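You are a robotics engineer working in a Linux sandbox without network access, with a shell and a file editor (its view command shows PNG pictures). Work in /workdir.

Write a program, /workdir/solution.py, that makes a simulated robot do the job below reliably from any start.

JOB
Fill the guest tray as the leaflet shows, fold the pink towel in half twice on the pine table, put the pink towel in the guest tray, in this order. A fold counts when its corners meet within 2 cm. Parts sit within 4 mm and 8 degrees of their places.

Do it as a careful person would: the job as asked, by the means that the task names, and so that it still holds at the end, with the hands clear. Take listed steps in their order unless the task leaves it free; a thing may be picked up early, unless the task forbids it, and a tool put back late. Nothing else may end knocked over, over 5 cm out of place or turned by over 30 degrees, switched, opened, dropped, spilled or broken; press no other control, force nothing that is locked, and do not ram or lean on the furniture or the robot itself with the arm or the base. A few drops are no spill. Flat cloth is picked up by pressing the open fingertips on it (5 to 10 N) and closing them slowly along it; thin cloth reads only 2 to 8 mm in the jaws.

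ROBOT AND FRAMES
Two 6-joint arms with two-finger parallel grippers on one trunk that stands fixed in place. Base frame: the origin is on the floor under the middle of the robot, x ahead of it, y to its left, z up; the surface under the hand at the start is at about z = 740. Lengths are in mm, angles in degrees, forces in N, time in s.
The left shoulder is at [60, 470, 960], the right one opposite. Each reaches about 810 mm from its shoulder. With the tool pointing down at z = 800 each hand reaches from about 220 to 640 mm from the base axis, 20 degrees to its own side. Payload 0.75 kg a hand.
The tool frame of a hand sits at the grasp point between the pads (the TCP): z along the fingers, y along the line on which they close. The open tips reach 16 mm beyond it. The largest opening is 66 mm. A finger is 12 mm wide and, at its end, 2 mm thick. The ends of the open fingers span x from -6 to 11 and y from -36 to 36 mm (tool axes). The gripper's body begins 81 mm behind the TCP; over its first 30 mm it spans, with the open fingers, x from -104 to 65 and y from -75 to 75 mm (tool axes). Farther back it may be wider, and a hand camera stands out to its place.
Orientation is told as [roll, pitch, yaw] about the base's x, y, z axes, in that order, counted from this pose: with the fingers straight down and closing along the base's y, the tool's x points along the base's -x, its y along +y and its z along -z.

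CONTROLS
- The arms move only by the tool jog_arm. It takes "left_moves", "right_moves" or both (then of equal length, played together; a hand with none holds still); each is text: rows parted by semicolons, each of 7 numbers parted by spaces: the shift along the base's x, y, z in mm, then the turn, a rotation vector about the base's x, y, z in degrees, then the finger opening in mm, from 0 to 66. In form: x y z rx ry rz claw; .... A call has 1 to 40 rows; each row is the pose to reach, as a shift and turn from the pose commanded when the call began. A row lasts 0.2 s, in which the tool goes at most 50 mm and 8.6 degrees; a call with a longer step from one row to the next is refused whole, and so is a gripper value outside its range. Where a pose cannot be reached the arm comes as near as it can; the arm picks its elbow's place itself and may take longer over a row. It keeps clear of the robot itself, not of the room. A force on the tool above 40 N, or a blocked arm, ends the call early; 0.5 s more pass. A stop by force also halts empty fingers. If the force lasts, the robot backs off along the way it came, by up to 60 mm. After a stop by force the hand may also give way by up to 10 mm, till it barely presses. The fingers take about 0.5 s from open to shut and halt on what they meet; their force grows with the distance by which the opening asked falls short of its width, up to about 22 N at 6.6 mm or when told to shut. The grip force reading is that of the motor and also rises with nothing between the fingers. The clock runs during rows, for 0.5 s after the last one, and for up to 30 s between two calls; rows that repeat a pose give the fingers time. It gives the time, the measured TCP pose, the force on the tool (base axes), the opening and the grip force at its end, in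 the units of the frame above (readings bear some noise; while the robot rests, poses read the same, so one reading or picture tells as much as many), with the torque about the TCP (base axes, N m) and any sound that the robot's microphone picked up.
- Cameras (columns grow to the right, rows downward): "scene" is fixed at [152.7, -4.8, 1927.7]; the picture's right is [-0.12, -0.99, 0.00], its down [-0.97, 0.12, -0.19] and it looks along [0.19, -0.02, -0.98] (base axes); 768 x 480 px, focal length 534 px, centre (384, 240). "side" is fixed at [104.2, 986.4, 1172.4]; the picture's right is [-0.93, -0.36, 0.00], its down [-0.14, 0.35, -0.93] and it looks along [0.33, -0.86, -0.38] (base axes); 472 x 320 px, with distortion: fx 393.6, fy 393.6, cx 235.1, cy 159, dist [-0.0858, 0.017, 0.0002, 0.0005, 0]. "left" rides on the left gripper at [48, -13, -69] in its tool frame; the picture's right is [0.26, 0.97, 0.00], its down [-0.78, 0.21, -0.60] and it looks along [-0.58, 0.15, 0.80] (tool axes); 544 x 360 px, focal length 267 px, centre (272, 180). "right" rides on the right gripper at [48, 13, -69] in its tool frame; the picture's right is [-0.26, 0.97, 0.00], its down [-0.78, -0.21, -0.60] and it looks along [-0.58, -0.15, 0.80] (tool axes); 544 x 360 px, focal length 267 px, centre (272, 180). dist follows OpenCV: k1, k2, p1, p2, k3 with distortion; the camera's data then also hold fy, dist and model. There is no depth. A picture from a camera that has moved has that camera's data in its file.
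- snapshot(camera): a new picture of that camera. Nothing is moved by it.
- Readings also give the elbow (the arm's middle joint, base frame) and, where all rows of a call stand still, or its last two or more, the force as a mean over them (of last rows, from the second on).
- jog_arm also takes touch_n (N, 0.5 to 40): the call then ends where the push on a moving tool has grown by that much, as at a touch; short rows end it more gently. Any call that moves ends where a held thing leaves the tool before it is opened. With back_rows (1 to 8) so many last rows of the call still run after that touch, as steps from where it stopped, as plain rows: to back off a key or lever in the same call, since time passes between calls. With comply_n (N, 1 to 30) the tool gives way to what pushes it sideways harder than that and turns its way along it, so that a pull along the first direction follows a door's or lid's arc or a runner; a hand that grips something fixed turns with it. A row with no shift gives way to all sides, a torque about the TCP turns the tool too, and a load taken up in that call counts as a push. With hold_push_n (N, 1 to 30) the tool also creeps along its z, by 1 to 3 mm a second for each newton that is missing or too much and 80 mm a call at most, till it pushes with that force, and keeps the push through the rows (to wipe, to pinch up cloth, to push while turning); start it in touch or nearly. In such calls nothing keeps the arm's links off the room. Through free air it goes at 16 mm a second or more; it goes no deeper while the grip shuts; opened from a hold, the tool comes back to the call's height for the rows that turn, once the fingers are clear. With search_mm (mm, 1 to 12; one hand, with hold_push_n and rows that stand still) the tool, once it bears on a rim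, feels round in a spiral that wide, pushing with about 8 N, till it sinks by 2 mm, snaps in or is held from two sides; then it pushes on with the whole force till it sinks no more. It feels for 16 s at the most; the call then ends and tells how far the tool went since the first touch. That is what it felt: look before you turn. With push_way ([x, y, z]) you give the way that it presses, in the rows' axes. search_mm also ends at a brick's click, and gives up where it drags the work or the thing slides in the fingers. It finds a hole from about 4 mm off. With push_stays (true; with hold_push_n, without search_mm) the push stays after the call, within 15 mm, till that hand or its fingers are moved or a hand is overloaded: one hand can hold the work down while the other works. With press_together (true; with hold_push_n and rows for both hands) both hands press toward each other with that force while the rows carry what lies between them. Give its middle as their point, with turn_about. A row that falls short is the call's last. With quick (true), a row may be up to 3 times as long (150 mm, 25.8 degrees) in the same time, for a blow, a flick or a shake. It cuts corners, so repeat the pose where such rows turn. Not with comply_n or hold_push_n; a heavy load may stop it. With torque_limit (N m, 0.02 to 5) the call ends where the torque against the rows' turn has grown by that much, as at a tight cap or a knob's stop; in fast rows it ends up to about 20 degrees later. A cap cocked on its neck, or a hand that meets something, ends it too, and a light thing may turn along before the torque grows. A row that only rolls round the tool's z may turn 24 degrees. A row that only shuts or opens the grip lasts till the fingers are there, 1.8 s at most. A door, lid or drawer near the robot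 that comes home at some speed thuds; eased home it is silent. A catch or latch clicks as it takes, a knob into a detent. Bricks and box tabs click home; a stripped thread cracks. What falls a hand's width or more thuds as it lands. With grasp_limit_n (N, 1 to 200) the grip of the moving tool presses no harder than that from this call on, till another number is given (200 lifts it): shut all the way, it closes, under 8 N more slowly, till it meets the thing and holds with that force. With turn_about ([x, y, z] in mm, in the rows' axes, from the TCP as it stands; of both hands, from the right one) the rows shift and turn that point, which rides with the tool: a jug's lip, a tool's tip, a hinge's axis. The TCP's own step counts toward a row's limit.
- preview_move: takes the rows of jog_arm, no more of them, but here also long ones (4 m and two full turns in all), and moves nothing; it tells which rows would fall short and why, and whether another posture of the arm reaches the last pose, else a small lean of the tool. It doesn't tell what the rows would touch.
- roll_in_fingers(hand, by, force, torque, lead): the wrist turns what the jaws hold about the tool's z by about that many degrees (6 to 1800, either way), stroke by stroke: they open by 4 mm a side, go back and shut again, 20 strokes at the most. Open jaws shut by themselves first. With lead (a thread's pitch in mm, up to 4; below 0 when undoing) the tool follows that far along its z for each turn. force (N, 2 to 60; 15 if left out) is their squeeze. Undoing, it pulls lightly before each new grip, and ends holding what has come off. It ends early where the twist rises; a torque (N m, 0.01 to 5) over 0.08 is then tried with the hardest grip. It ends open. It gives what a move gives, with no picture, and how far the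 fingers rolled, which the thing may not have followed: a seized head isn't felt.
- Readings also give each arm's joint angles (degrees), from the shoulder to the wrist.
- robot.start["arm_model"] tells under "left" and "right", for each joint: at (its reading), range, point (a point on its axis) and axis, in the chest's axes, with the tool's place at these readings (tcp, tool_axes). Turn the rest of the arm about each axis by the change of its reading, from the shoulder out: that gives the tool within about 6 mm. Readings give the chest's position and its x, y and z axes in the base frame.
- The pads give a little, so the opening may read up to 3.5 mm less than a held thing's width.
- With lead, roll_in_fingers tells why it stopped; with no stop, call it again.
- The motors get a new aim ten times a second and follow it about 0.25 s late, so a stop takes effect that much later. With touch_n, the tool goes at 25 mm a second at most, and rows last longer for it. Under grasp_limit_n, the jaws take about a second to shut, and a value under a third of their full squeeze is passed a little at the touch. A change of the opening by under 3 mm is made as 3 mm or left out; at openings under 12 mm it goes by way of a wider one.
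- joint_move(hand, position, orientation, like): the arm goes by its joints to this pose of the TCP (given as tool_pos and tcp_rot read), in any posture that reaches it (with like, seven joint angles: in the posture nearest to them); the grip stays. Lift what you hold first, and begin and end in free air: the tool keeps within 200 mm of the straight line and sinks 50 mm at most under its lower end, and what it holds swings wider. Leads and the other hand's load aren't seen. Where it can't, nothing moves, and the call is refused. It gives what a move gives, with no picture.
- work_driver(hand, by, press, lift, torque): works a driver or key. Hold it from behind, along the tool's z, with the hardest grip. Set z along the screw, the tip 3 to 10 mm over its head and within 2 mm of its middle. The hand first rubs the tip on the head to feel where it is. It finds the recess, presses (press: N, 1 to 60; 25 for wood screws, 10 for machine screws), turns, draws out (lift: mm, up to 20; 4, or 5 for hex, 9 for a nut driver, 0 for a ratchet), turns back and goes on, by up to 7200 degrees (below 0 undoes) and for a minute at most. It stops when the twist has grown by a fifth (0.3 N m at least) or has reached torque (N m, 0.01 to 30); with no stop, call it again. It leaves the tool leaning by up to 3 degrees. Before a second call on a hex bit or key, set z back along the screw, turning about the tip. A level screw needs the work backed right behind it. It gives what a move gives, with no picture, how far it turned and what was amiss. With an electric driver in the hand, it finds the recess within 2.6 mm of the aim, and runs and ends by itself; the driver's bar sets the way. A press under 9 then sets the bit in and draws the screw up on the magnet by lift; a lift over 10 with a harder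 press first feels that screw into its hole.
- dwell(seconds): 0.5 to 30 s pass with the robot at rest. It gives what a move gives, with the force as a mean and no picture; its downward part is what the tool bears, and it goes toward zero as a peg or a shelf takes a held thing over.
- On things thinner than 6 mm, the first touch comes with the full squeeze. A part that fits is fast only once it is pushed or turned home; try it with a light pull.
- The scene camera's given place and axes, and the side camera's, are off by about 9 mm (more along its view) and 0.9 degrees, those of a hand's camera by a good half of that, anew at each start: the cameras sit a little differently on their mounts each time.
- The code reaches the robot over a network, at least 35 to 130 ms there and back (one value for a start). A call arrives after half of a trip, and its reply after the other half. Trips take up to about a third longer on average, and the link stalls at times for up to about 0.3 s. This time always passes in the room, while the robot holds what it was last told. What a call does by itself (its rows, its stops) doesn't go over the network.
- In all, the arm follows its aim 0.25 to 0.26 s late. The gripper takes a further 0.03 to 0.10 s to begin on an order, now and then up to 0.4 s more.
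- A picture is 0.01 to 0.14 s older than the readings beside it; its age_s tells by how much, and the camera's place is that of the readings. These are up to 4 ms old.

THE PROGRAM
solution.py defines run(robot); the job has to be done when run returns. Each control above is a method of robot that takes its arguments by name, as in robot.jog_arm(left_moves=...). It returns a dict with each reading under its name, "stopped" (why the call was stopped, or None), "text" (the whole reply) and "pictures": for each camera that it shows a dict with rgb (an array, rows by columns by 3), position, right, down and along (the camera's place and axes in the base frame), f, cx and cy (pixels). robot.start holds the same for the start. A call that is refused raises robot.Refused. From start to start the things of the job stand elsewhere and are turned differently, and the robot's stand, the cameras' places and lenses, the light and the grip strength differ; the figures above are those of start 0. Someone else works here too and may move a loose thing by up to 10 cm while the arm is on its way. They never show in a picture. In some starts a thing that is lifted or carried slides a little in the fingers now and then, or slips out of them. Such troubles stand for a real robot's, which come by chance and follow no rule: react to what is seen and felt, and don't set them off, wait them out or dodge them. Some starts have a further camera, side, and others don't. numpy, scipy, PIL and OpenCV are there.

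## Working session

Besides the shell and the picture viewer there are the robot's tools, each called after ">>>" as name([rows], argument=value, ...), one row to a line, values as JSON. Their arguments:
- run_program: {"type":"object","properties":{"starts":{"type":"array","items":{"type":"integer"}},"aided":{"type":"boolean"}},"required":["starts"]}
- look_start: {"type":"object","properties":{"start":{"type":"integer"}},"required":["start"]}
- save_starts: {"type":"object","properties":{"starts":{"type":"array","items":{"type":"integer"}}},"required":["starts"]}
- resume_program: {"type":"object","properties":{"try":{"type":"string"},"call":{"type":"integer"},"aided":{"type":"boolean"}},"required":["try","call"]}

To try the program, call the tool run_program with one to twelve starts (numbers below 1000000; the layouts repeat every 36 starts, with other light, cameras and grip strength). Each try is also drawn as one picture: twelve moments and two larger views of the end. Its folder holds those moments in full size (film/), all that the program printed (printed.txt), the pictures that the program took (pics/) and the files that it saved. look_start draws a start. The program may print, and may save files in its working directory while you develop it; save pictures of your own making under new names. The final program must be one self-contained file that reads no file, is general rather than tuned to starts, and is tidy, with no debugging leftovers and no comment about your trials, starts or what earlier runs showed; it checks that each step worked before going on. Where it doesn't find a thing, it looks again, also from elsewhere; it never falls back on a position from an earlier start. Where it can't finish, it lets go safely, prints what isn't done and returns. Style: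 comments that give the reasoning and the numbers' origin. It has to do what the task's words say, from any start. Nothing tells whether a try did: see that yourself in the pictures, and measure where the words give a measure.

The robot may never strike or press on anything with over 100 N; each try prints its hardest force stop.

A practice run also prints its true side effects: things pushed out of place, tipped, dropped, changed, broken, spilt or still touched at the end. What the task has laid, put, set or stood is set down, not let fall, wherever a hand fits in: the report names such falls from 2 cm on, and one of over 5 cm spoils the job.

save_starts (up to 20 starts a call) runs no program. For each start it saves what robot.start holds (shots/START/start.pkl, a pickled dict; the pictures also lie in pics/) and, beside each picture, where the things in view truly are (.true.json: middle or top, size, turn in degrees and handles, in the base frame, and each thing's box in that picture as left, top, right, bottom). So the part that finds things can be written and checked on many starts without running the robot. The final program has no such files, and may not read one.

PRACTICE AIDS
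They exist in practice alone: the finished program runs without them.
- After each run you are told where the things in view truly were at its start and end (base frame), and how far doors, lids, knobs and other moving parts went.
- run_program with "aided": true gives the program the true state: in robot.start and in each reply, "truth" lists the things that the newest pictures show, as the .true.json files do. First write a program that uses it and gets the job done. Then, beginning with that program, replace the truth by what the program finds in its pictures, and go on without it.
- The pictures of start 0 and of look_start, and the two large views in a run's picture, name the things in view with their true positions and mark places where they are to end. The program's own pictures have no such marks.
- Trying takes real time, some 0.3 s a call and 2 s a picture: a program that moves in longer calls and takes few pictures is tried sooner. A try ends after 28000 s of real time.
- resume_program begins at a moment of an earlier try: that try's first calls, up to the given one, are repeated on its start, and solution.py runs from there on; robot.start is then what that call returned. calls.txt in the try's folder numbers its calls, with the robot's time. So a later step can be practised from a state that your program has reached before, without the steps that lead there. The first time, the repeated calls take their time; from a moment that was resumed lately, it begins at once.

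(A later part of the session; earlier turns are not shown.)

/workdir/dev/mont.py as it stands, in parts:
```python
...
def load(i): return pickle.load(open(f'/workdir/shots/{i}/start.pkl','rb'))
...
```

View /workdir/view/rest.png

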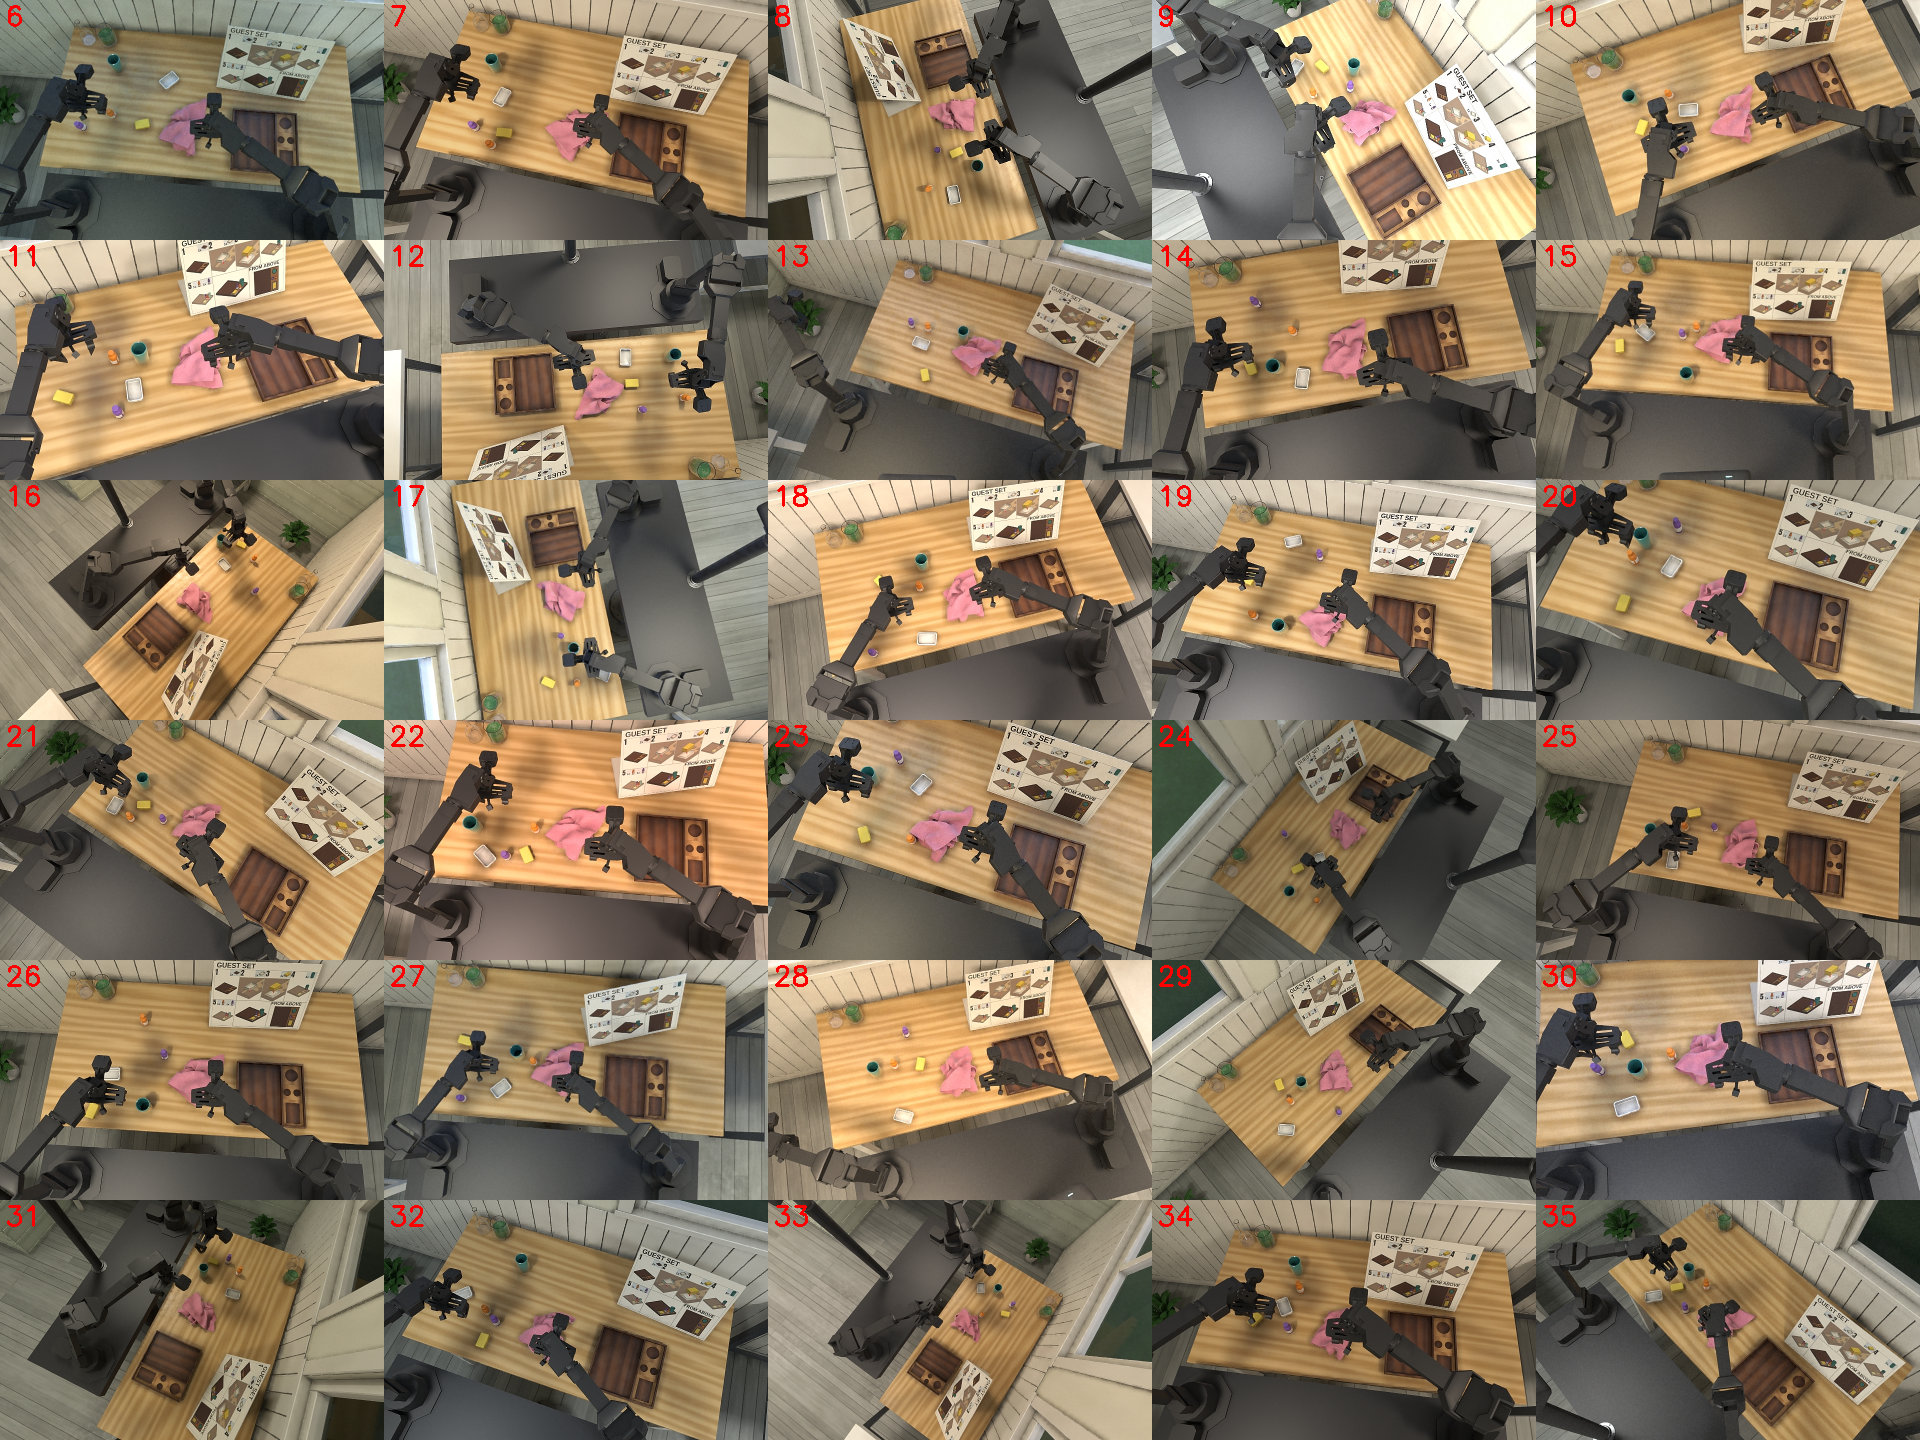

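```bash
cd /workdir; python3 - <<'E'
import pickle,numpy as np,cv2
ims=[]
for i,b in ((2,(400,0,680,190)),(4,(430,20,710,210)),(20,(455,30,735,220)),(23,(430,0,710,190))):
    s=pickle.load(open(f'shots/{i}/start.pkl','rb')); im=s['pictures']['scene']['rgb'][:,:,::-1]
    ims.append(cv2.resize(im[b[1]:b[3],b[0]:b[2]],None,fx=3.3,fy=3.3,interpolation=cv2.INTER_CUBIC))
cv2.imwrite('view/a.png',np.vstack([np.hstack(ims[:2]),np.hstack(ims[2:])]))
E
```

```text
(no output)
```

View /workdir/view/a.png

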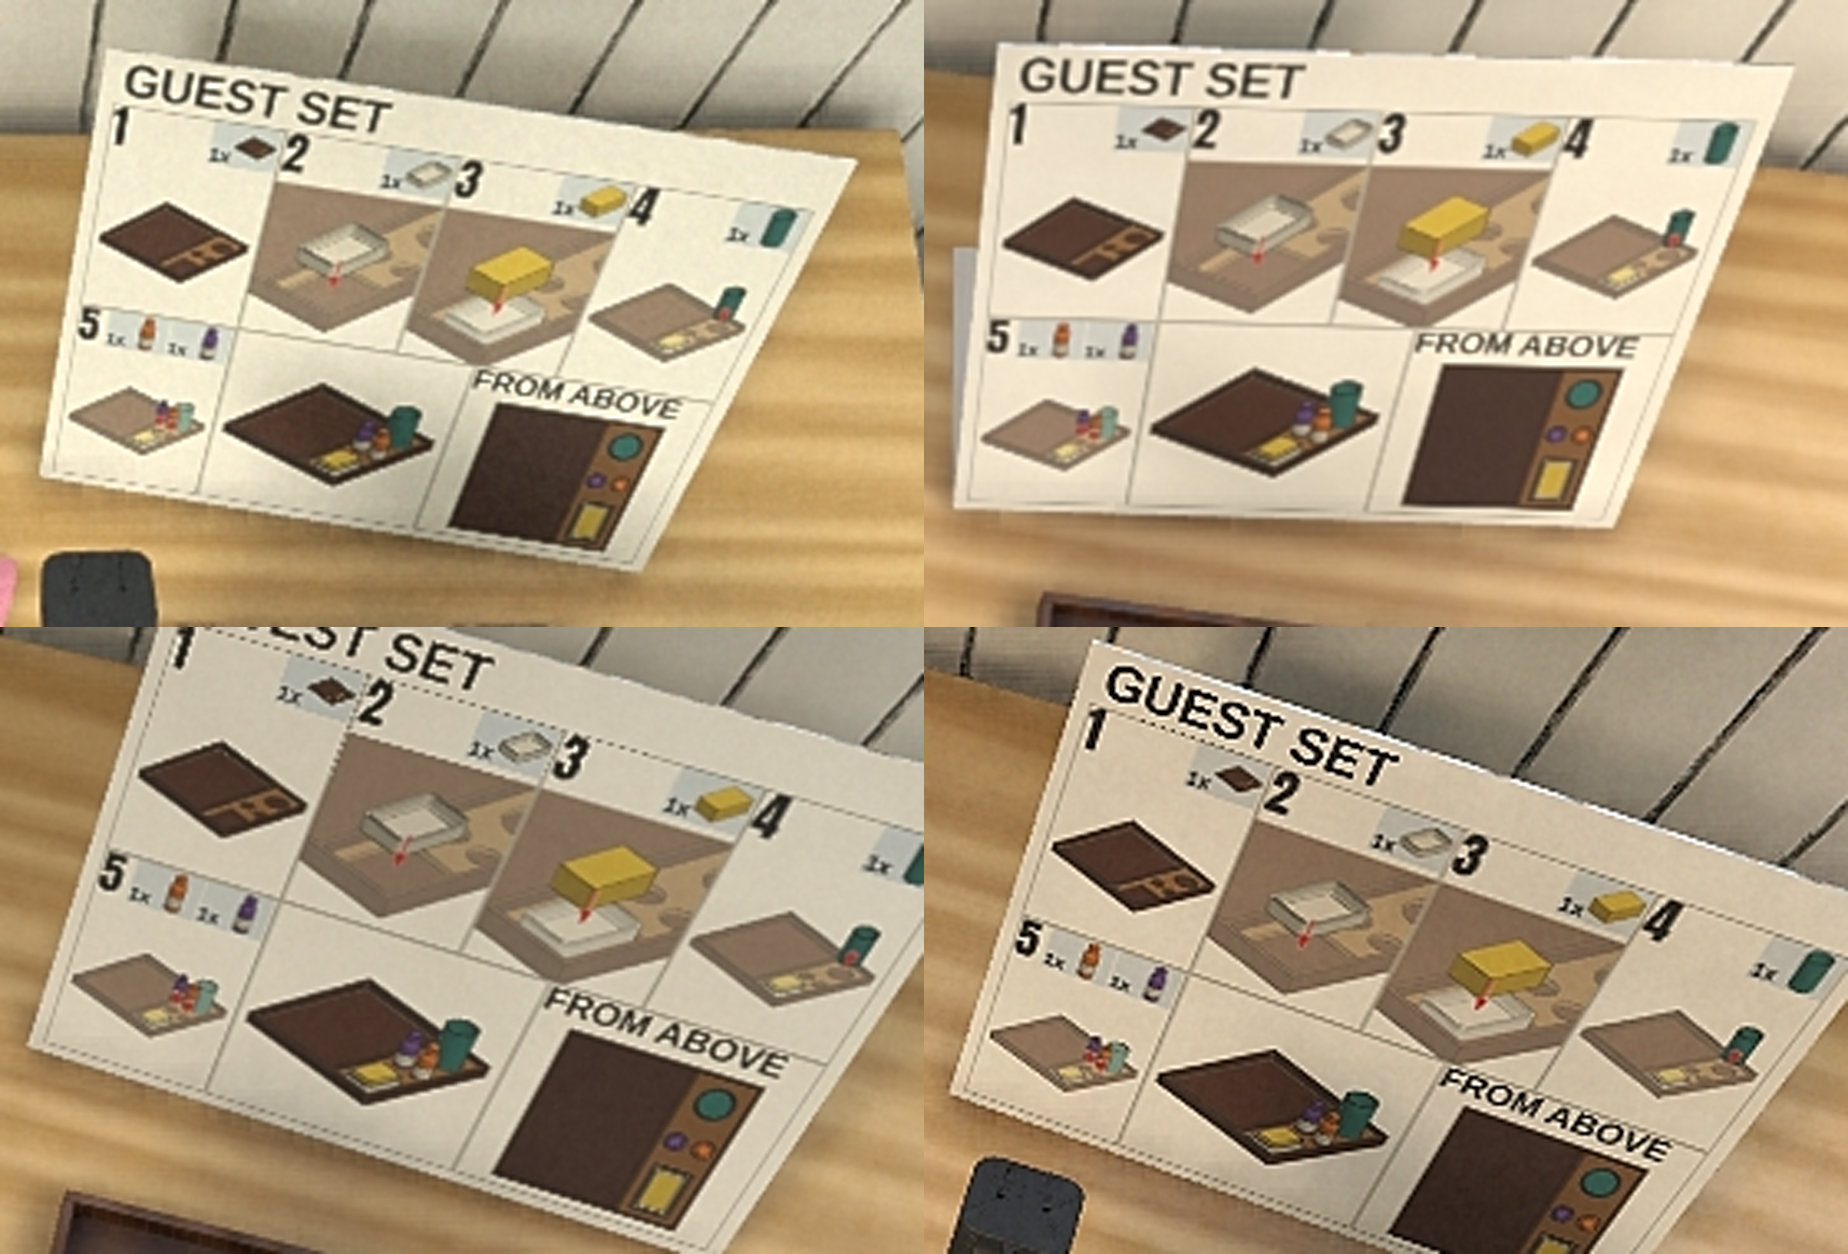

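```bash
cd /workdir
cat > dev/base.py <<'E'
import numpy as np, cv2, time, os, pickle
from scipy.spatial.transform import Rotation as Rot
DOWN=np.diag([-1.,1,-1])
def rot_of(rpy): return Rot.from_euler('xyz',rpy,degrees=True).as_matrix()@DOWN
def ori(az,tilt,spin=0):
    "fingers lean by tilt toward azimuth az; spin about tool axis"
    return Rot.from_euler('z',az,degrees=True).as_matrix()@Rot.from_euler('y',-tilt,degrees=True).as_matrix()@Rot.from_euler('z',spin,degrees=True).as_matrix()@DOWN
class B:
    def __init__(s,robot):
        s.r=robot; s.last=robot.start; s.w={'left':66,'right':66}; s.log=[]
    def pose(s,h): return np.array(s.last[h+'_tool_pos']),rot_of(s.last[h+'_tcp_rot'])
    def rows(s,h,p,R,w,n):
        p0,R0=s.pose(h); d=np.array(p)-p0; rv=Rot.from_matrix(R@R0.T).as_rotvec(degrees=True)
        return ';'.join(' '.join('%.2f'%v for v in [*(d*k/n),*(rv*k/n),w]) for k in range(1,n+1))
    def go(s,step=40,minrows=1,**kw):
        t={h:kw.pop(h) for h in('left','right') if h in kw}; n=minrows; a={}
        for h,v in t.items():
            p0,R0=s.pose(h); p,R=v[0],v[1]
            if p is None:p=p0
            if R is None:R=R0
            if len(v)>2: s.w[h]=v[2]
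            t[h]=(p,R)
            n=max(n,int(np.ceil(np.linalg.norm(p-p0)/step)),int(np.ceil(np.degrees(Rot.from_matrix(R@R0.T).magnitude())/8)))
        for h,(p,R) in t.items(): a[h+'_moves']=s.rows(h,p,R,s.w[h],n)
        t0=time.time(); s.last=s.r.jog_arm(**a,**kw)
        for h,(p,R) in t.items():
            p1,R1=s.pose(h); print(h,'t',s.last['time'],'to',np.round(p),'err',np.round(p1-p,1),np.round(Rot.from_matrix(R1@R.T).as_rotvec(degrees=True),1),'F',s.last[h+'_contact_force'],'w',s.last[h+'_width'],s.last[h+'_finger_force'],s.last['stopped'],list(s.last.get('pictures',{})),'%.1fs'%(time.time()-t0))
        return s.last
    def snap(s,c):
        r=s.r.snapshot(camera=c); s.log.append(dict(cam=c,reply=r,last={k:v for k,v in s.last.items() if k!='pictures'})); return r
    def save(s): pickle.dump(s.log,open('log.pkl','wb'))
    def truth(s,name,r=None):
        for t in (r or s.r.start)['truth']:
            if t['name']==name and 'top' not in t: return t
E
cat dev/base.py > solution.py; cat >> solution.py <<'E'
def run(robot):
    print(os.getcwd(), os.listdir('.'), dir(robot))
    b=B(robot); print(robot.start['truth'])
    tr=robot.start['truth']; tr=tr['things'] if isinstance(tr,dict) else tr
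    tw=[t for t in tr if t['name']=='pink towel'][0]
    r=b.go(right=([330,-420,950],ori(0,0)),left=([400,400,950],ori(0,0)))
    print(r['text']); print(r.keys())
    r=b.snap('right'); print(r.keys(), r['text'])
    b.snap('left'); b.snap('scene')
    b.go(right=([450,-400,950],ori(0,25))); b.snap('right')
    b.go(right=([420,-420,860],ori(0,25))); b.snap('right')
    b.go(right=([330,-430,820],ori(0,0))); b.snap('right')
    b.go(right=([420,-300,980],ori(0,0)))
    c=np.array(tw['own_corners'][2],float)
    p=c+[-20,14,0]
    az=np.degrees(np.arctan2(p[1]+470,p[0]-60))
    b.go(right=([p[0],p[1],900],ori(az,35))); b.snap('right')
    b.go(right=([p[0],p[1],790],ori(az,35))); b.snap('right')
    r=b.go(right=([p[0],p[1],735],ori(az,35)),touch_n=6,step=5); print(r['text']); b.snap('right')
    b.go(right=(None,None,0),minrows=6); b.snap('right')
    b.go(right=([400,-30,1250],ori(az,35)),step=30); 
    for c in('right','scene','side'): r=b.snap(c); print(r['truth'])
    b.save()
E
```

```text
(no output)
```

>>> run_program(starts=[0], aided=true)

```text
start 0: the program ran to its end; ended at 22 s after 23 calls; force stops 0; side effects: guest towel is still touched; picture: runs/003_start0/film.png
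truly, at the start (base frame, mm): soap dish middle [553.0, 412.0, 750.0], turned -57.0 degrees; guest soap middle [324.0, 491.0, 752.0], turned -140.0 degrees; tumbler middle [402.0, 358.0, 784.0], turned -111.0 degrees; guest lotion middle [524.0, 261.0, 780.0], turned 113.0 degrees; guest shampoo middle [289.0, 252.0, 780.0], turned 27.0 degrees; pink towel middle [425.0, 7.0, 761.0], its own corners [[326.0, -53.0, 743.0], [418.0, -70.0, 750.0], [562.0, -88.0, 743.0], [343.0, -20.0, 802.0]], 28% lying open; pine table top [565.0, -50.0, 740.0], turned -90.0 degrees; guest tray top [395.0, -288.0, 745.0], turned -90.0 degrees; guest tray middle [395.0, -335.0, 752.0], turned -90.0 degrees
truly, at the end (base frame, mm): soap dish middle [553.0, 412.0, 750.0], turned -57.0 degrees; guest soap middle [324.0, 491.0, 752.0], turned -140.0 degrees; tumbler middle [402.0, 358.0, 784.0], turned -111.0 degrees; guest lotion middle [524.0, 261.0, 780.0], turned 113.0 degrees; guest shampoo middle [289.0, 252.0, 780.0], turned 27.0 degrees; pink towel middle [406.0, -21.0, 947.0], its own corners [[370.0, -32.0, 743.0], [413.0, 76.0, 786.0], [433.0, -21.0, 1174.0], [409.0, -102.0, 978.0]], 10% lying open; pine table top [565.0, -50.0, 740.0], turned -90.0 degrees; guest tray top [395.0, -288.0, 745.0], turned -90.0 degrees
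0], 'yaw': -90.0}, {'name': 'guest tray', 'top': [395.0, -288.0, 745.0], 'size': [184.0, 266.0], 'yaw': -90.0}]
[{'name': 'soap dish', 'centre': [553.0, 412.0, 750.0], 'size': [56.0, 85.0, 20.0], 'yaw': -57.0, 'tilt': 0, 'foot_top_z': [740.0, 760.0]}, {'name': 'guest soap', 'centre': [324.0, 491.0, 752.0], 'size': [40.0, 66.0, 24.0], 'yaw': -140.0, 'tilt': 0, 'foot_top_z': [740.0, 764.0]}, {'name': 'tumbler', 'centre': [402.0, 358.0, 784.0], 'size': [56.0, 55.0, 88.0], 'yaw': -111.0, 'tilt': 0, 'foot_top_z': [740.0, 828.0]}, {'name': 'guest lotion', 'centre': [524.0, 261.0, 780.0], 'size': [30.0, 30.0, 79.0], 'yaw': 113.0, 'tilt': 0, 'foot_top_z': [740.0, 819.0]}, {'name': 'guest shampoo', 'centre': [289.0, 252.0, 780.0], 'size': [30.0, 30.0, 79.0], 'yaw': 27.0, 'tilt': 0, 'foot_top_z': [740.0, 819.0]}, {'name': 'pink towel', 'centre': [409.0, -20.0, 947.0], 'corners': [[433.0, 71.0, 784.0], [354.0, -42.0, 756.0], [417.0, -96.0, 976.0], [435.0, 70.0, 819.0]], 'top_z': 1188.0, 'own_corners': [[370.0, -32.0, 743.0], [433.0, 71.0, 784.0], [433.0, -21.0, 1174.0], [417.0, -96.0, 976.0]], 'lies_open': 0.1}, {'name': 'pine table', 'top': [565.0, -50.0, 740.0], 'size': [1380.0, 700.0], 'yaw': -90.0}, {'name': 'guest tray', 'top': [395.0, -288.0, 745.0], 'size': [184.0, 266.0], 'yaw': -90.0}]
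[{'name': 'soap dish', 'centre': [553.0, 412.0, 750.0], 'size': [56.0, 85.0, 20.0], 'yaw': -57.0, 'tilt': 0, 'foot_top_z': [740.0, 760.0]}, {'name': 'guest soap', 'centre': [324.0, 491.0, 752.0], 'size': [40.0, 66.0, 24.0], 'yaw': -140.0, 'tilt': 0, 'foot_top_z': [740.0, 764.0]}, {'name': 'tumbler', 'centre': [402.0, 358.0, 784.0], 'size': [56.0, 55.0, 88.0], 'yaw': -111.0, 'tilt': 0, 'foot_top_z': [740.0, 828.0]}, {'name': 'guest lotion', 'centre': [524.0, 261.0, 780.0], 'size': [30.0, 30.0, 79.0], 'yaw': 113.0, 'tilt': 0, 'foot_top_z': [740.0, 819.0]}, {'name': 'guest shampoo', 'centre': [289.0, 252.0, 780.0], 'size': [30.0, 30.0, 79.0], 'yaw': 27.0, 'tilt': 0, 'foot_top_z': [740.0, 819.0]}, {'name': 'pink towel', 'centre': [407.0, -21.0, 947.0], 'corners': [[418.0, 77.0, 786.0], [351.0, -48.0, 755.0], [410.0, -101.0, 978.0], [425.0, 73.0, 820.0]], 'top_z': 1188.0, 'own_corners': [[370.0, -32.0, 743.0], [418.0, 77.0, 786.0], [433.0, -21.0, 1174.0], [410.0, -101.0, 978.0]], 'lies_open': 0.1}, {'name': 'pine table', 'top': [565.0, -50.0, 740.0], 'size': [1380.0, 700.0], 'yaw': -90.0}, {'name': 'guest tray', 'top': [395.0, -288.0, 745.0], 'size': [184.0, 266.0], 'yaw': -90.0}]
```

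```bash
cd /workdir; ls -R runs/003_start0 | head -70; cut -c1-330 runs/003_start0/printed.txt | head -90; cat runs/003_start0/calls.txt | cut -c1-150 | head -5
```

```text
runs/003_start0:
calls.txt
film
film.png
log.pkl
pics
printed.txt
solution.py

runs/003_start0/film:
00_0s.png
01_3s.png
02_3s.png
03_9s.png
04_9s.png
05_15s.png
06_15s.png
07_22s.png
08_22s.png
09_22s.png
10_22s.png
11_22s.png

runs/003_start0/pics:
000_left.json
000_left.png
000_right.json
000_right.png
000_scene.json
000_scene.png
000_side.json
000_side.png
002_right.json
002_right.png
003_left.json
003_left.png
004_scene.json
004_scene.png
006_right.json
006_right.png
008_right.json
008_right.png
010_right.json
010_right.png
014_right.json
014_right.png
016_right.json
016_right.png
019_right.json
019_right.png
021_right.json
021_right.png
024_right.json
024_right.png
025_scene.json
025_scene.png
026_side.json
026_side.png
/workdir/runs/003_start0 ['.link', 'solution.py', 'printed.txt', 'pics'] ['Refused', '__class__', '__delattr__', '__dict__', '__dir__', '__doc__', '__eq__', '__firstlineno__', '__format__', '__ge__', '__getattr__', '__getattribute__', '__getstate__', '__gt__', '__hash__', '__init__', '__init_subclass__', '__le__', '__lt__', '__m
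[{'name': 'soap dish', 'centre': [553.0, 412.0, 750.0], 'size': [56.0, 85.0, 20.0], 'yaw': -57.0, 'tilt': 0, 'foot_top_z': [740.0, 760.0]}, {'name': 'guest soap', 'centre': [324.0, 491.0, 752.0], 'size': [40.0, 66.0, 24.0], 'yaw': -140.0, 'tilt': 0, 'foot_top_z': [740.0, 764.0]}, {'name': 'tumbler', 'centre': [402.0, 358.0, 784.
left t 2.8 to [400 400 950] err [ 0.1 -0.7 -1.4] [0.  0.8 0. ] F [5.2, -1.9, 1.4] w 65.9 0.1 None [] 2.7s
right t 2.8 to [ 330 -420  950] err [-2.7  2.2  4.5] [ 0.9  0.7 -0. ] F [5.5, 0.8, -0.1] w 65.9 0.2 None [] 2.7s
time: 2.8
left_tool_pos: [400.1, 399.3, 948.6]
left_tcp_rot: [0.0, 0.8, 0.0]
left_contact_force: [5.2, -1.9, 1.4]
left_ft_torque: [0.04, 0.14, -0.01]
left_width: 65.9
left_finger_force: 0.1
left_joint angles: [11.7, 2.2, 0.0, 109.2, 0.2, 69.5, 11.6]
left_elbow: [129.1, 455.8, 1258.0]
right_tool_pos: [327.3, -417.8, 954.5]
right_tcp_rot: [0.9, 0.7, 0.0]
right_contact_force: [5.5, 0.8, -0.1]
right_ft_torque: [-0.04, 0.13, 0.0]
right_width: 65.9
right_finger_force: 0.2
right_joint angles: [10.3, -12.0, 0.0, 123.9, 1.1, 68.7, 9.8]
right_elbow: [55.9, -470.9, 1266.1]
left joints allow a turn about the tool's z of: [180.0, -160.0]
right joints allow a turn about the tool's z of: [160.0, -180.0]
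chest position: [0.1, -0.0, 960.1]
chest axes: [[1.0, 0.0, 0.0], [0.0, 1.0, 0.0], [0.0, 0.0, 1.0]]
dict_keys(['stopped', 'text', 'time', 'left_tool_pos', 'left_tcp_rot', 'left_contact_force', 'left_ft_torque', 'left_width', 'left_finger_force', 'left_joint angles', 'left_elbow', 'right_tool_pos', 'right_tcp_rot', 'right_contact_force', 'right_ft_torque', 'right_width', 'right_finger_force', 'right_joint angles', 'right_elbow'
dict_keys(['stopped', 'text', 'taken', 'truth', 'pictures']) taken
right t 4.4 to [ 450 -400  950] err [-4.1 -3.9  1.2] [ 0.4 -0.1  0.1] F [-4.3, -2.0, 0.0] w 65.9 0.1 None [] 2.2s
right t 5.6 to [ 420 -420  860] err [6.  1.9 7. ] [ 0.1 -1.   0.2] F [-0.3, 0.9, 2.6] w 65.9 0.0 None [] 1.7s
right t 7.0 to [ 330 -430  820] err [ 2.4 -0.7  0.6] [-0.4 -0.9  0.1] F [0.1, -0.1, 1.5] w 65.9 0.1 None [] 2.0s
right t 8.9 to [ 420 -300  980] err [-0.8 -5.2 -7.2] [-0.1  1.1 -0.3] F [-4.6, -2.6, -1.1] w 65.9 0.0 None [] 2.3s
right t 10.8 to [542. -74. 900.] err [-4.5 -0.8 -5.8] [-0.8  1.2 -0.2] F [-4.6, -4.9, -0.1] w 65.9 0.1 None [] 2.0s
right t 12.1 to [542. -74. 790.] err [1.4 6.  7.1] [ 0.5 -0.7  0.5] F [0.7, 1.0, 1.7] w 65.9 0.0 None [] 1.4s
right t 14.6 to [542. -74. 735.] err [-1.   2.5 27.8] [ 0.6 -0.  -0.2] F [-0.7, -0.4, 2.0] w 65.9 0.0 stopped in row 9 (right hand): the force on the tool changed by as much as was asked; the commanded pose now lies on the row's line, as far along as the tool got [] 5.7s
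time: 14.6
left_tool_pos: [399.0, 400.1, 948.1]
left_tcp_rot: [0.0, 0.8, 0.1]
left_contact_force: [-0.7, 0.3, -0.1]
left_ft_torque: [-0.08, -0.09, 0.01]
left_width: 65.9
left_finger_force: 0.0
left_joint angles: [11.5, 2.0, 0.0, 109.5, 0.2, 69.3, 11.5]
left_elbow: [128.0, 456.0, 1258.0]
right_tool_pos: [541.0, -71.5, 762.8]
right_tcp_rot: [0.6, -35.4, 38.9]
right_contact_force: [-0.7, -0.4, 2.0]
right_ft_torque: [0.2, -0.08, 0.0]
right_width: 65.9
right_finger_force: 0.0
right_joint angles: [39.6, 50.3, 0.0, 76.5, 0.5, 17.8, 0.0]
right_elbow: [266.8, -299.1, 1106.0]
right joints allow a turn about the tool's z of: [170.0, -170.0]
chest position: [-0.0, -0.0, 960.1]
chest axes: [[1.0, 0.0, 0.0001], [0.0, 1.0, 0.0], [-0.0001, 0.0, 1.0]]
stopped in row 9 (right hand): the force on the tool changed by as much as was asked; the commanded pose now lies on the row's line, as far along as the tool got
right t 18.4 to [541. -72. 763.] err [-1.1 -1.4  0. ] [-0.8  0.4  0.2] F [1.5, 1.8, 1.6] w 4.0 21.3 None [] 11.2s
right t 22.1 to [ 400  -30 1250] err [ 23.6  -1.  -55.3] [ 0.1 -0.5 -0.1] F [-2.3, -2.4, -1.7] w 4.0 22.2 None [] 13.1s
[{'name': 'soap dish', 'centre': [553.0, 412.0, 750.0], 'size': [56.0, 85.0, 20.0], 'yaw': -57.0, 'tilt': 0, 'foot_top_z': [740.0, 760.0]}, {'name': 'guest soap', 'centre': [324.0, 491.0, 752.0], 'size': [40.0, 66.0, 24.0], 'yaw': -140.0, 'tilt': 0, 'foot_top_z': [740.0, 764.0]}, {'name': 'tumbler', 'centre': [402.0, 358.0, 784.
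[{'name': 'soap dish', 'centre': [553.0, 412.0, 750.0], 'size': [56.0, 85.0, 20.0], 'yaw': -57.0, 'tilt': 0, 'foot_top_z': [740.0, 760.0]}, {'name': 'guest soap', 'centre': [324.0, 491.0, 752.0], 'size': [40.0, 66.0, 24.0], 'yaw': -140.0, 'tilt': 0, 'foot_top_z': [740.0, 764.0]}, {'name': 'tumbler', 'centre': [402.0, 358.0, 784.
[{'name': 'soap dish', 'centre': [553.0, 412.0, 750.0], 'size': [56.0, 85.0, 20.0], 'yaw': -57.0, 'tilt': 0, 'foot_top_z': [740.0, 760.0]}, {'name': 'guest soap', 'centre': [324.0, 491.0, 752.0], 'size': [40.0, 66.0, 24.0], 'yaw': -140.0, 'tilt': 0, 'foot_top_z': [740.0, 764.0]}, {'name': 'tumbler', 'centre': [402.0, 358.0, 784.
1 2.8 s jog_arm
2 2.8 s snapshot
3 2.9 s snapshot
4 3.0 s snapshot
5 4.4 s jog_arm
```

View /workdir/runs/003_start0/film.png

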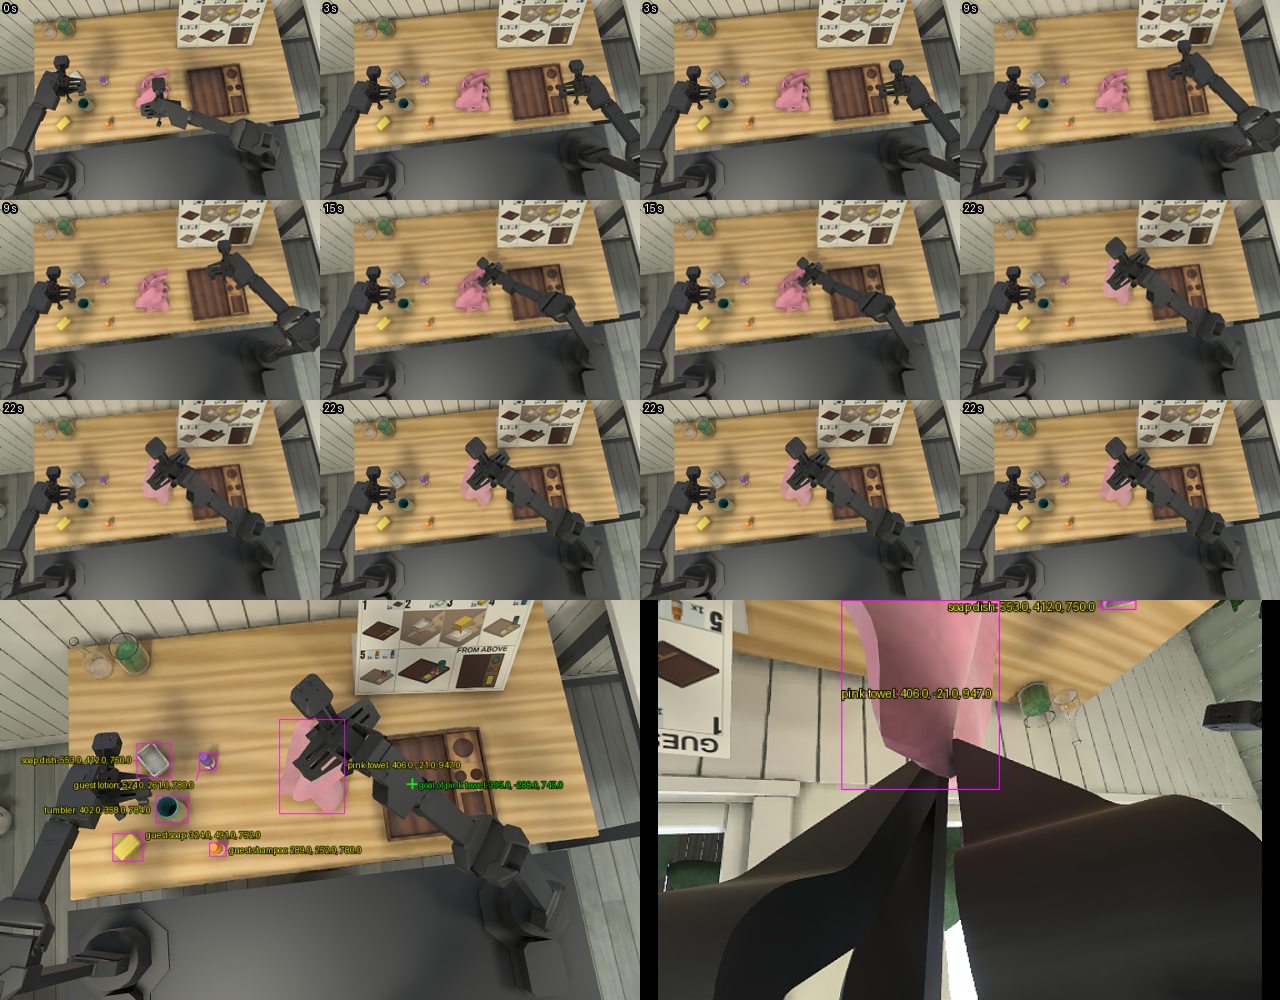

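```bash
cd /workdir; cat > dev/tile.py <<'E'
import sys,cv2,numpy as np,os
# tile.py out cols scale files...
out,cols,sc=sys.argv[1],int(sys.argv[2]),float(sys.argv[3])
ims=[]
for f in sys.argv[4:]:
    im=cv2.imread(f); k=sc*544/im.shape[1]; im=cv2.resize(im,None,fx=k,fy=k,interpolation=cv2.INTER_AREA if k<1 else cv2.INTER_CUBIC)
    cv2.putText(im,os.path.basename(f)[:-4],(3,14),0,0.5,(0,255,0),1); ims.append(im)
H=max(i.shape[0] for i in ims);W=max(i.shape[1] for i in ims)
rows=(len(ims)+cols-1)//cols; M=np.zeros((rows*H,cols*W,3),np.uint8)
for k,i in enumerate(ims): M[k//cols*H:k//cols*H+i.shape[0],k%cols*W:k%cols*W+i.shape[1]]=i
cv2.imwrite(out,M)
E
P=runs/003_start0/pics; python3 dev/tile.py view/a.png 3 1.15 $P/002_right.png $P/003_left.png $P/006_right.png $P/008_right.png $P/010_right.png $P/016_right.png $P/019_right.png $P/021_right.png $P/026_side.png
```

```text
(no output)
```

View /workdir/view/a.png

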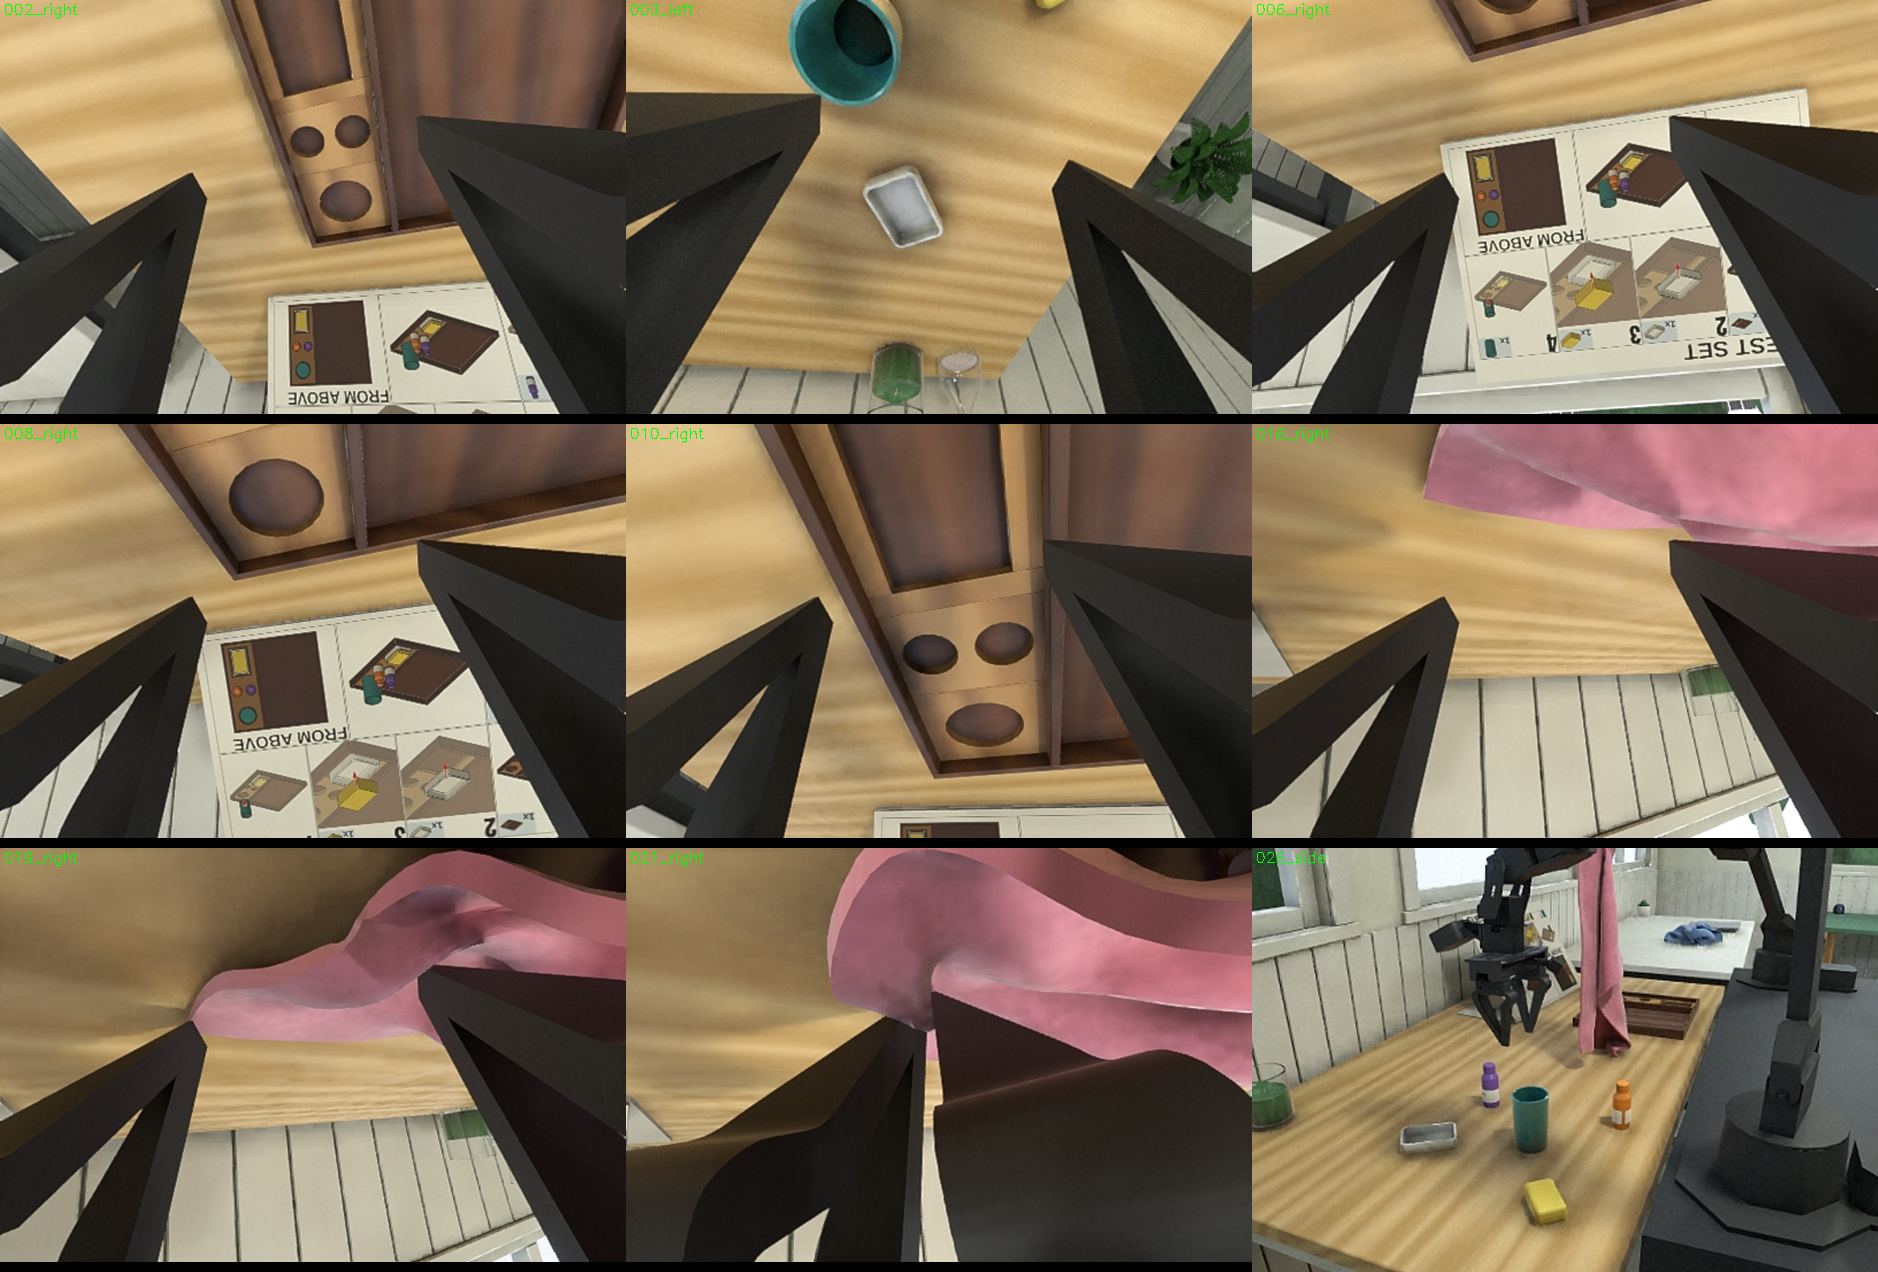

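```bash
cd /workdir; cat >> dev/base.py <<'E'
SIDE={'left':1,'right':-1}
def Rz(a): return Rot.from_euler('z',a,degrees=True).as_matrix()
def Ry(a): return Rot.from_euler('y',a,degrees=True).as_matrix()
def fk(h,q,full=False):
    s=SIDE[h]; q=np.array(q,float)
    R1=Rz(-s*q[0]); R2=R1@Ry(q[1]); p0=np.array([60,470*s,960.])
    e=p0+R2@[60,0,300]; R4=R2@Ry(q[3]); w=e+R4@[0,0,300]
    R5=R4@Rz(-s*q[4]); R6=R5@Ry(q[5]); R7=R6@Rz(-s*q[6])
    p=w+R7@[0,0,199.7]
    if full: return p,R7,[p0,p0,e,w,w,w],[R1[:,2]*-s,R1[:,1],R1[:,1],R4[:,2]*-s,R5[:,1],R6[:,2]*-s]
    return p,R7
def ik(h,p,R):
    s=SIDE[h]; w=np.array(p)-199.7*R[:,2]-[60,470*s,960]
    az=np.degrees(np.arctan2(w[1],w[0])); r=np.hypot(w[0],w[1]); d=np.linalg.norm(w); a=np.hypot(60,300)
    if d>a+300-1: return None
    up=np.degrees(np.arctan2(r,w[2])); al=np.degrees(np.arccos((a*a+d*d-300**2)/(2*a*d))); be=np.degrees(np.arccos((300**2+d*d-a*a)/(2*300*d)))
    q2=up-al-np.degrees(np.arctan2(60,300)); q4=up+be-q2
    M=(Rz(az)@Ry(q2+q4)).T@R
    q5,q6,q7=Rot.from_matrix(M).as_euler('ZYZ',degrees=True)
    if abs(q5)>90: q5-=180*np.sign(q5); q6=-q6; q7-=180*np.sign(q7)
    return np.array([-s*az,q2,0,q4,-s*q5,q6,-s*q7])
def reach(h,p,R):
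    q=ik(h,p,R)
    return q is not None and -100<q[1]<68 and 12<q[3]<165 and -100<q[5]<120 and abs(q[6])<170
E
python3 - <<'E'
exec(open('/workdir/dev/base.py').read())
for i in (0,3,7):
  s=pickle.load(open(f'/workdir/shots/{i}/start.pkl','rb'))
  for h in SIDE:
    p,R=fk(h,s[h+'_joint angles']); print(np.round(p-s[h+'_tool_pos'],1),np.round(Rot.from_matrix(R@rot_of(s[h+'_tcp_rot']).T).as_rotvec(degrees=True),2), np.round(ik(h,p,R)-s[h+'_joint angles'],2))
for l in pickle.load(open('/workdir/runs/003_start0/log.pkl','rb')):
    s=l['last'];h='right'
    p,R=fk(h,s[h+'_joint angles']); c=l['reply']['pictures'][l['cam']]
    print(np.round(p-s[h+'_tool_pos'],1),np.round(Rot.from_matrix(R@rot_of(s[h+'_tcp_rot']).T).as_rotvec(degrees=True),2),l['cam'],np.round(R.T@(c['position']-p),1),np.round(R.T@c['along'],4),np.round(R.T@c['right'],4))
E
cat dev/base.py > solution.py; cat >> solution.py <<'E'
def run(robot):
    b=B(robot); rng=np.random.default_rng(int(robot.start['left_tool_pos'][0]*10))
    c=[t for t in robot.start['truth'] if t['name']=='guest tray' and 'top' in t][0]['top']; c=np.array(c)+[0,-47,0]
    b.go(left=([300,450,1050],ori(0,0)))
    for h,n in(('right',22),('left',12)):
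        k=0
        while k<n:
            if h=='right': R=ori(rng.uniform(-30,70),rng.uniform(-25,35),rng.uniform(-60,60)); d=rng.uniform(230,420)
            else: R=ori(rng.uniform(-110,-30),rng.uniform(0,50),rng.uniform(-40,40)); d=rng.uniform(330,600)
            v=R@np.array([-0.36,-0.1*SIDE[h]*-1,0.93]); cam=c+rng.uniform(-30,30,3)*[1,1,0]-v*d
            p=cam-R@[48,-13*SIDE[h],-69]
            if p[2]<880 or p[0]>480 or p[0]<200 or not reach(h,p,R) or abs(ik(h,p,R)[5])<15 or abs(ik(h,p,R)[4])>70: continue
            b.go(**{h:(p,R)}); b.snap(h); k+=1
            if k%4==0:
                b.go(**{h:(p+[0,0,25],R)}); b.go(**{h:(p,R)}); b.snap(h)
        if h=='right': b.go(right=([250,-600,1050],ori(-20,0))); b.snap('scene')
    b.save()
E
```

```text
[ 0.2  0.1 -0.1] [-0.01  0.1  -0.01] [ 0. -0.  0.  0. -0. -0.  0.]
[0.4 0.1 0.1] [-0.05  0.    0.01] [ 0.  0.  0.  0.  0. -0.  0.]
[ 0.5 -0.2  0.4] [-0.04  0.03  0.  ] [ 0. -0.  0.  0. -0. -0.  0.]
[0.5 0.1 0. ] [ 0.03 -0.03 -0.  ] [ 0. -0.  0.  0.  0. -0.  0.]
[0.5 0.3 0.7] [-0.07 -0.    0.  ] [-0.  0.  0.  0.  0. -0. -0.]
[ 0.5 -0.1 -0.2] [-0.05  0.03 -0.  ] [ 0. -0.  0.  0.  0. -0. -0.]
[ 0.3  0.1 -0.1] [0.   0.07 0.1 ] right [ 48.4  12.1 -69.8] [-0.5781 -0.1542  0.8013] [-2.585e-01  9.661e-01 -4.000e-04]
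[ 0.3  0.1 -0.1] [0.   0.07 0.1 ] left [-26.9 805.6 -52. ] [-0.5767  0.1391  0.805 ] [0.2557 0.9666 0.0162]
[ 0.3  0.1 -0.1] [0.   0.07 0.1 ] scene [ 187.2  428.5 -964.3] [-0.2028 -0.0389  0.9785] [ 0.1228 -0.9923 -0.014 ]
[ 0.4 -0.3  0.5] [-0.03 -0.07  0.05] right [ 48.1  13.1 -69.4] [-0.5788 -0.1524  0.8011] [-0.2547  0.9671  0.    ]
[ 0.2  0.  -0.2] [-0.03  0.01  0.15] right [ 48.4  12.7 -69.8] [-0.578  -0.1531  0.8015] [-2.563e-01  9.666e-01 -3.000e-04]
[ 0.1  0.2 -0.2] [0.02 0.13 0.03] right [ 48.6  12.9 -70.2] [-0.5774 -0.1533  0.802 ] [-2.555e-01  9.668e-01  8.000e-04]
[ 0.3 -0.2 -0.4] [-0.05  0.09  0.01] right [ 46.9  13.5 -69.7] [-0.5815 -0.1499  0.7997] [-0.2538  0.9673 -0.0033]
[ 0.6 -0.2 -0.4] [-0.14  0.02  0.  ] right [ 47.6  13.5 -69.8] [-0.5784 -0.1522  0.8014] [-2.552e-01  9.669e-01 -6.000e-04]
[0.3 0.3 0.2] [-0.07 -0.05  0.05] right [ 48.2  13.  -70. ] [-0.5764 -0.1528  0.8027] [-2.561e-01  9.667e-01  1.000e-04]
[ 0.2  0.5 -0.6] [0.01 0.01 0.09] right [ 47.6  13.1 -70.6] [-0.5771 -0.1525  0.8022] [-2.548e-01  9.670e-01  5.000e-04]
[ 0.3  0.1 -0.4] [-0.05 -0.01  0.08] right [ 47.7  13.2 -70.6] [-0.5772 -0.1531  0.8021] [-2.557e-01  9.668e-01  5.000e-04]
[ 0.3  0.1 -0.4] [-0.05 -0.01  0.08] scene [-267.8  188.7 -710.5] [ 0.4612 -0.1334  0.8773] [ 0.592  -0.6901 -0.4162]
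[ 0.3  0.1 -0.4] [-0.05 -0.01  0.08] side [-315.2  989.1  244.7] [ 0.459  -0.8767  0.1443] [ 0.7732  0.3142 -0.551 ]
```

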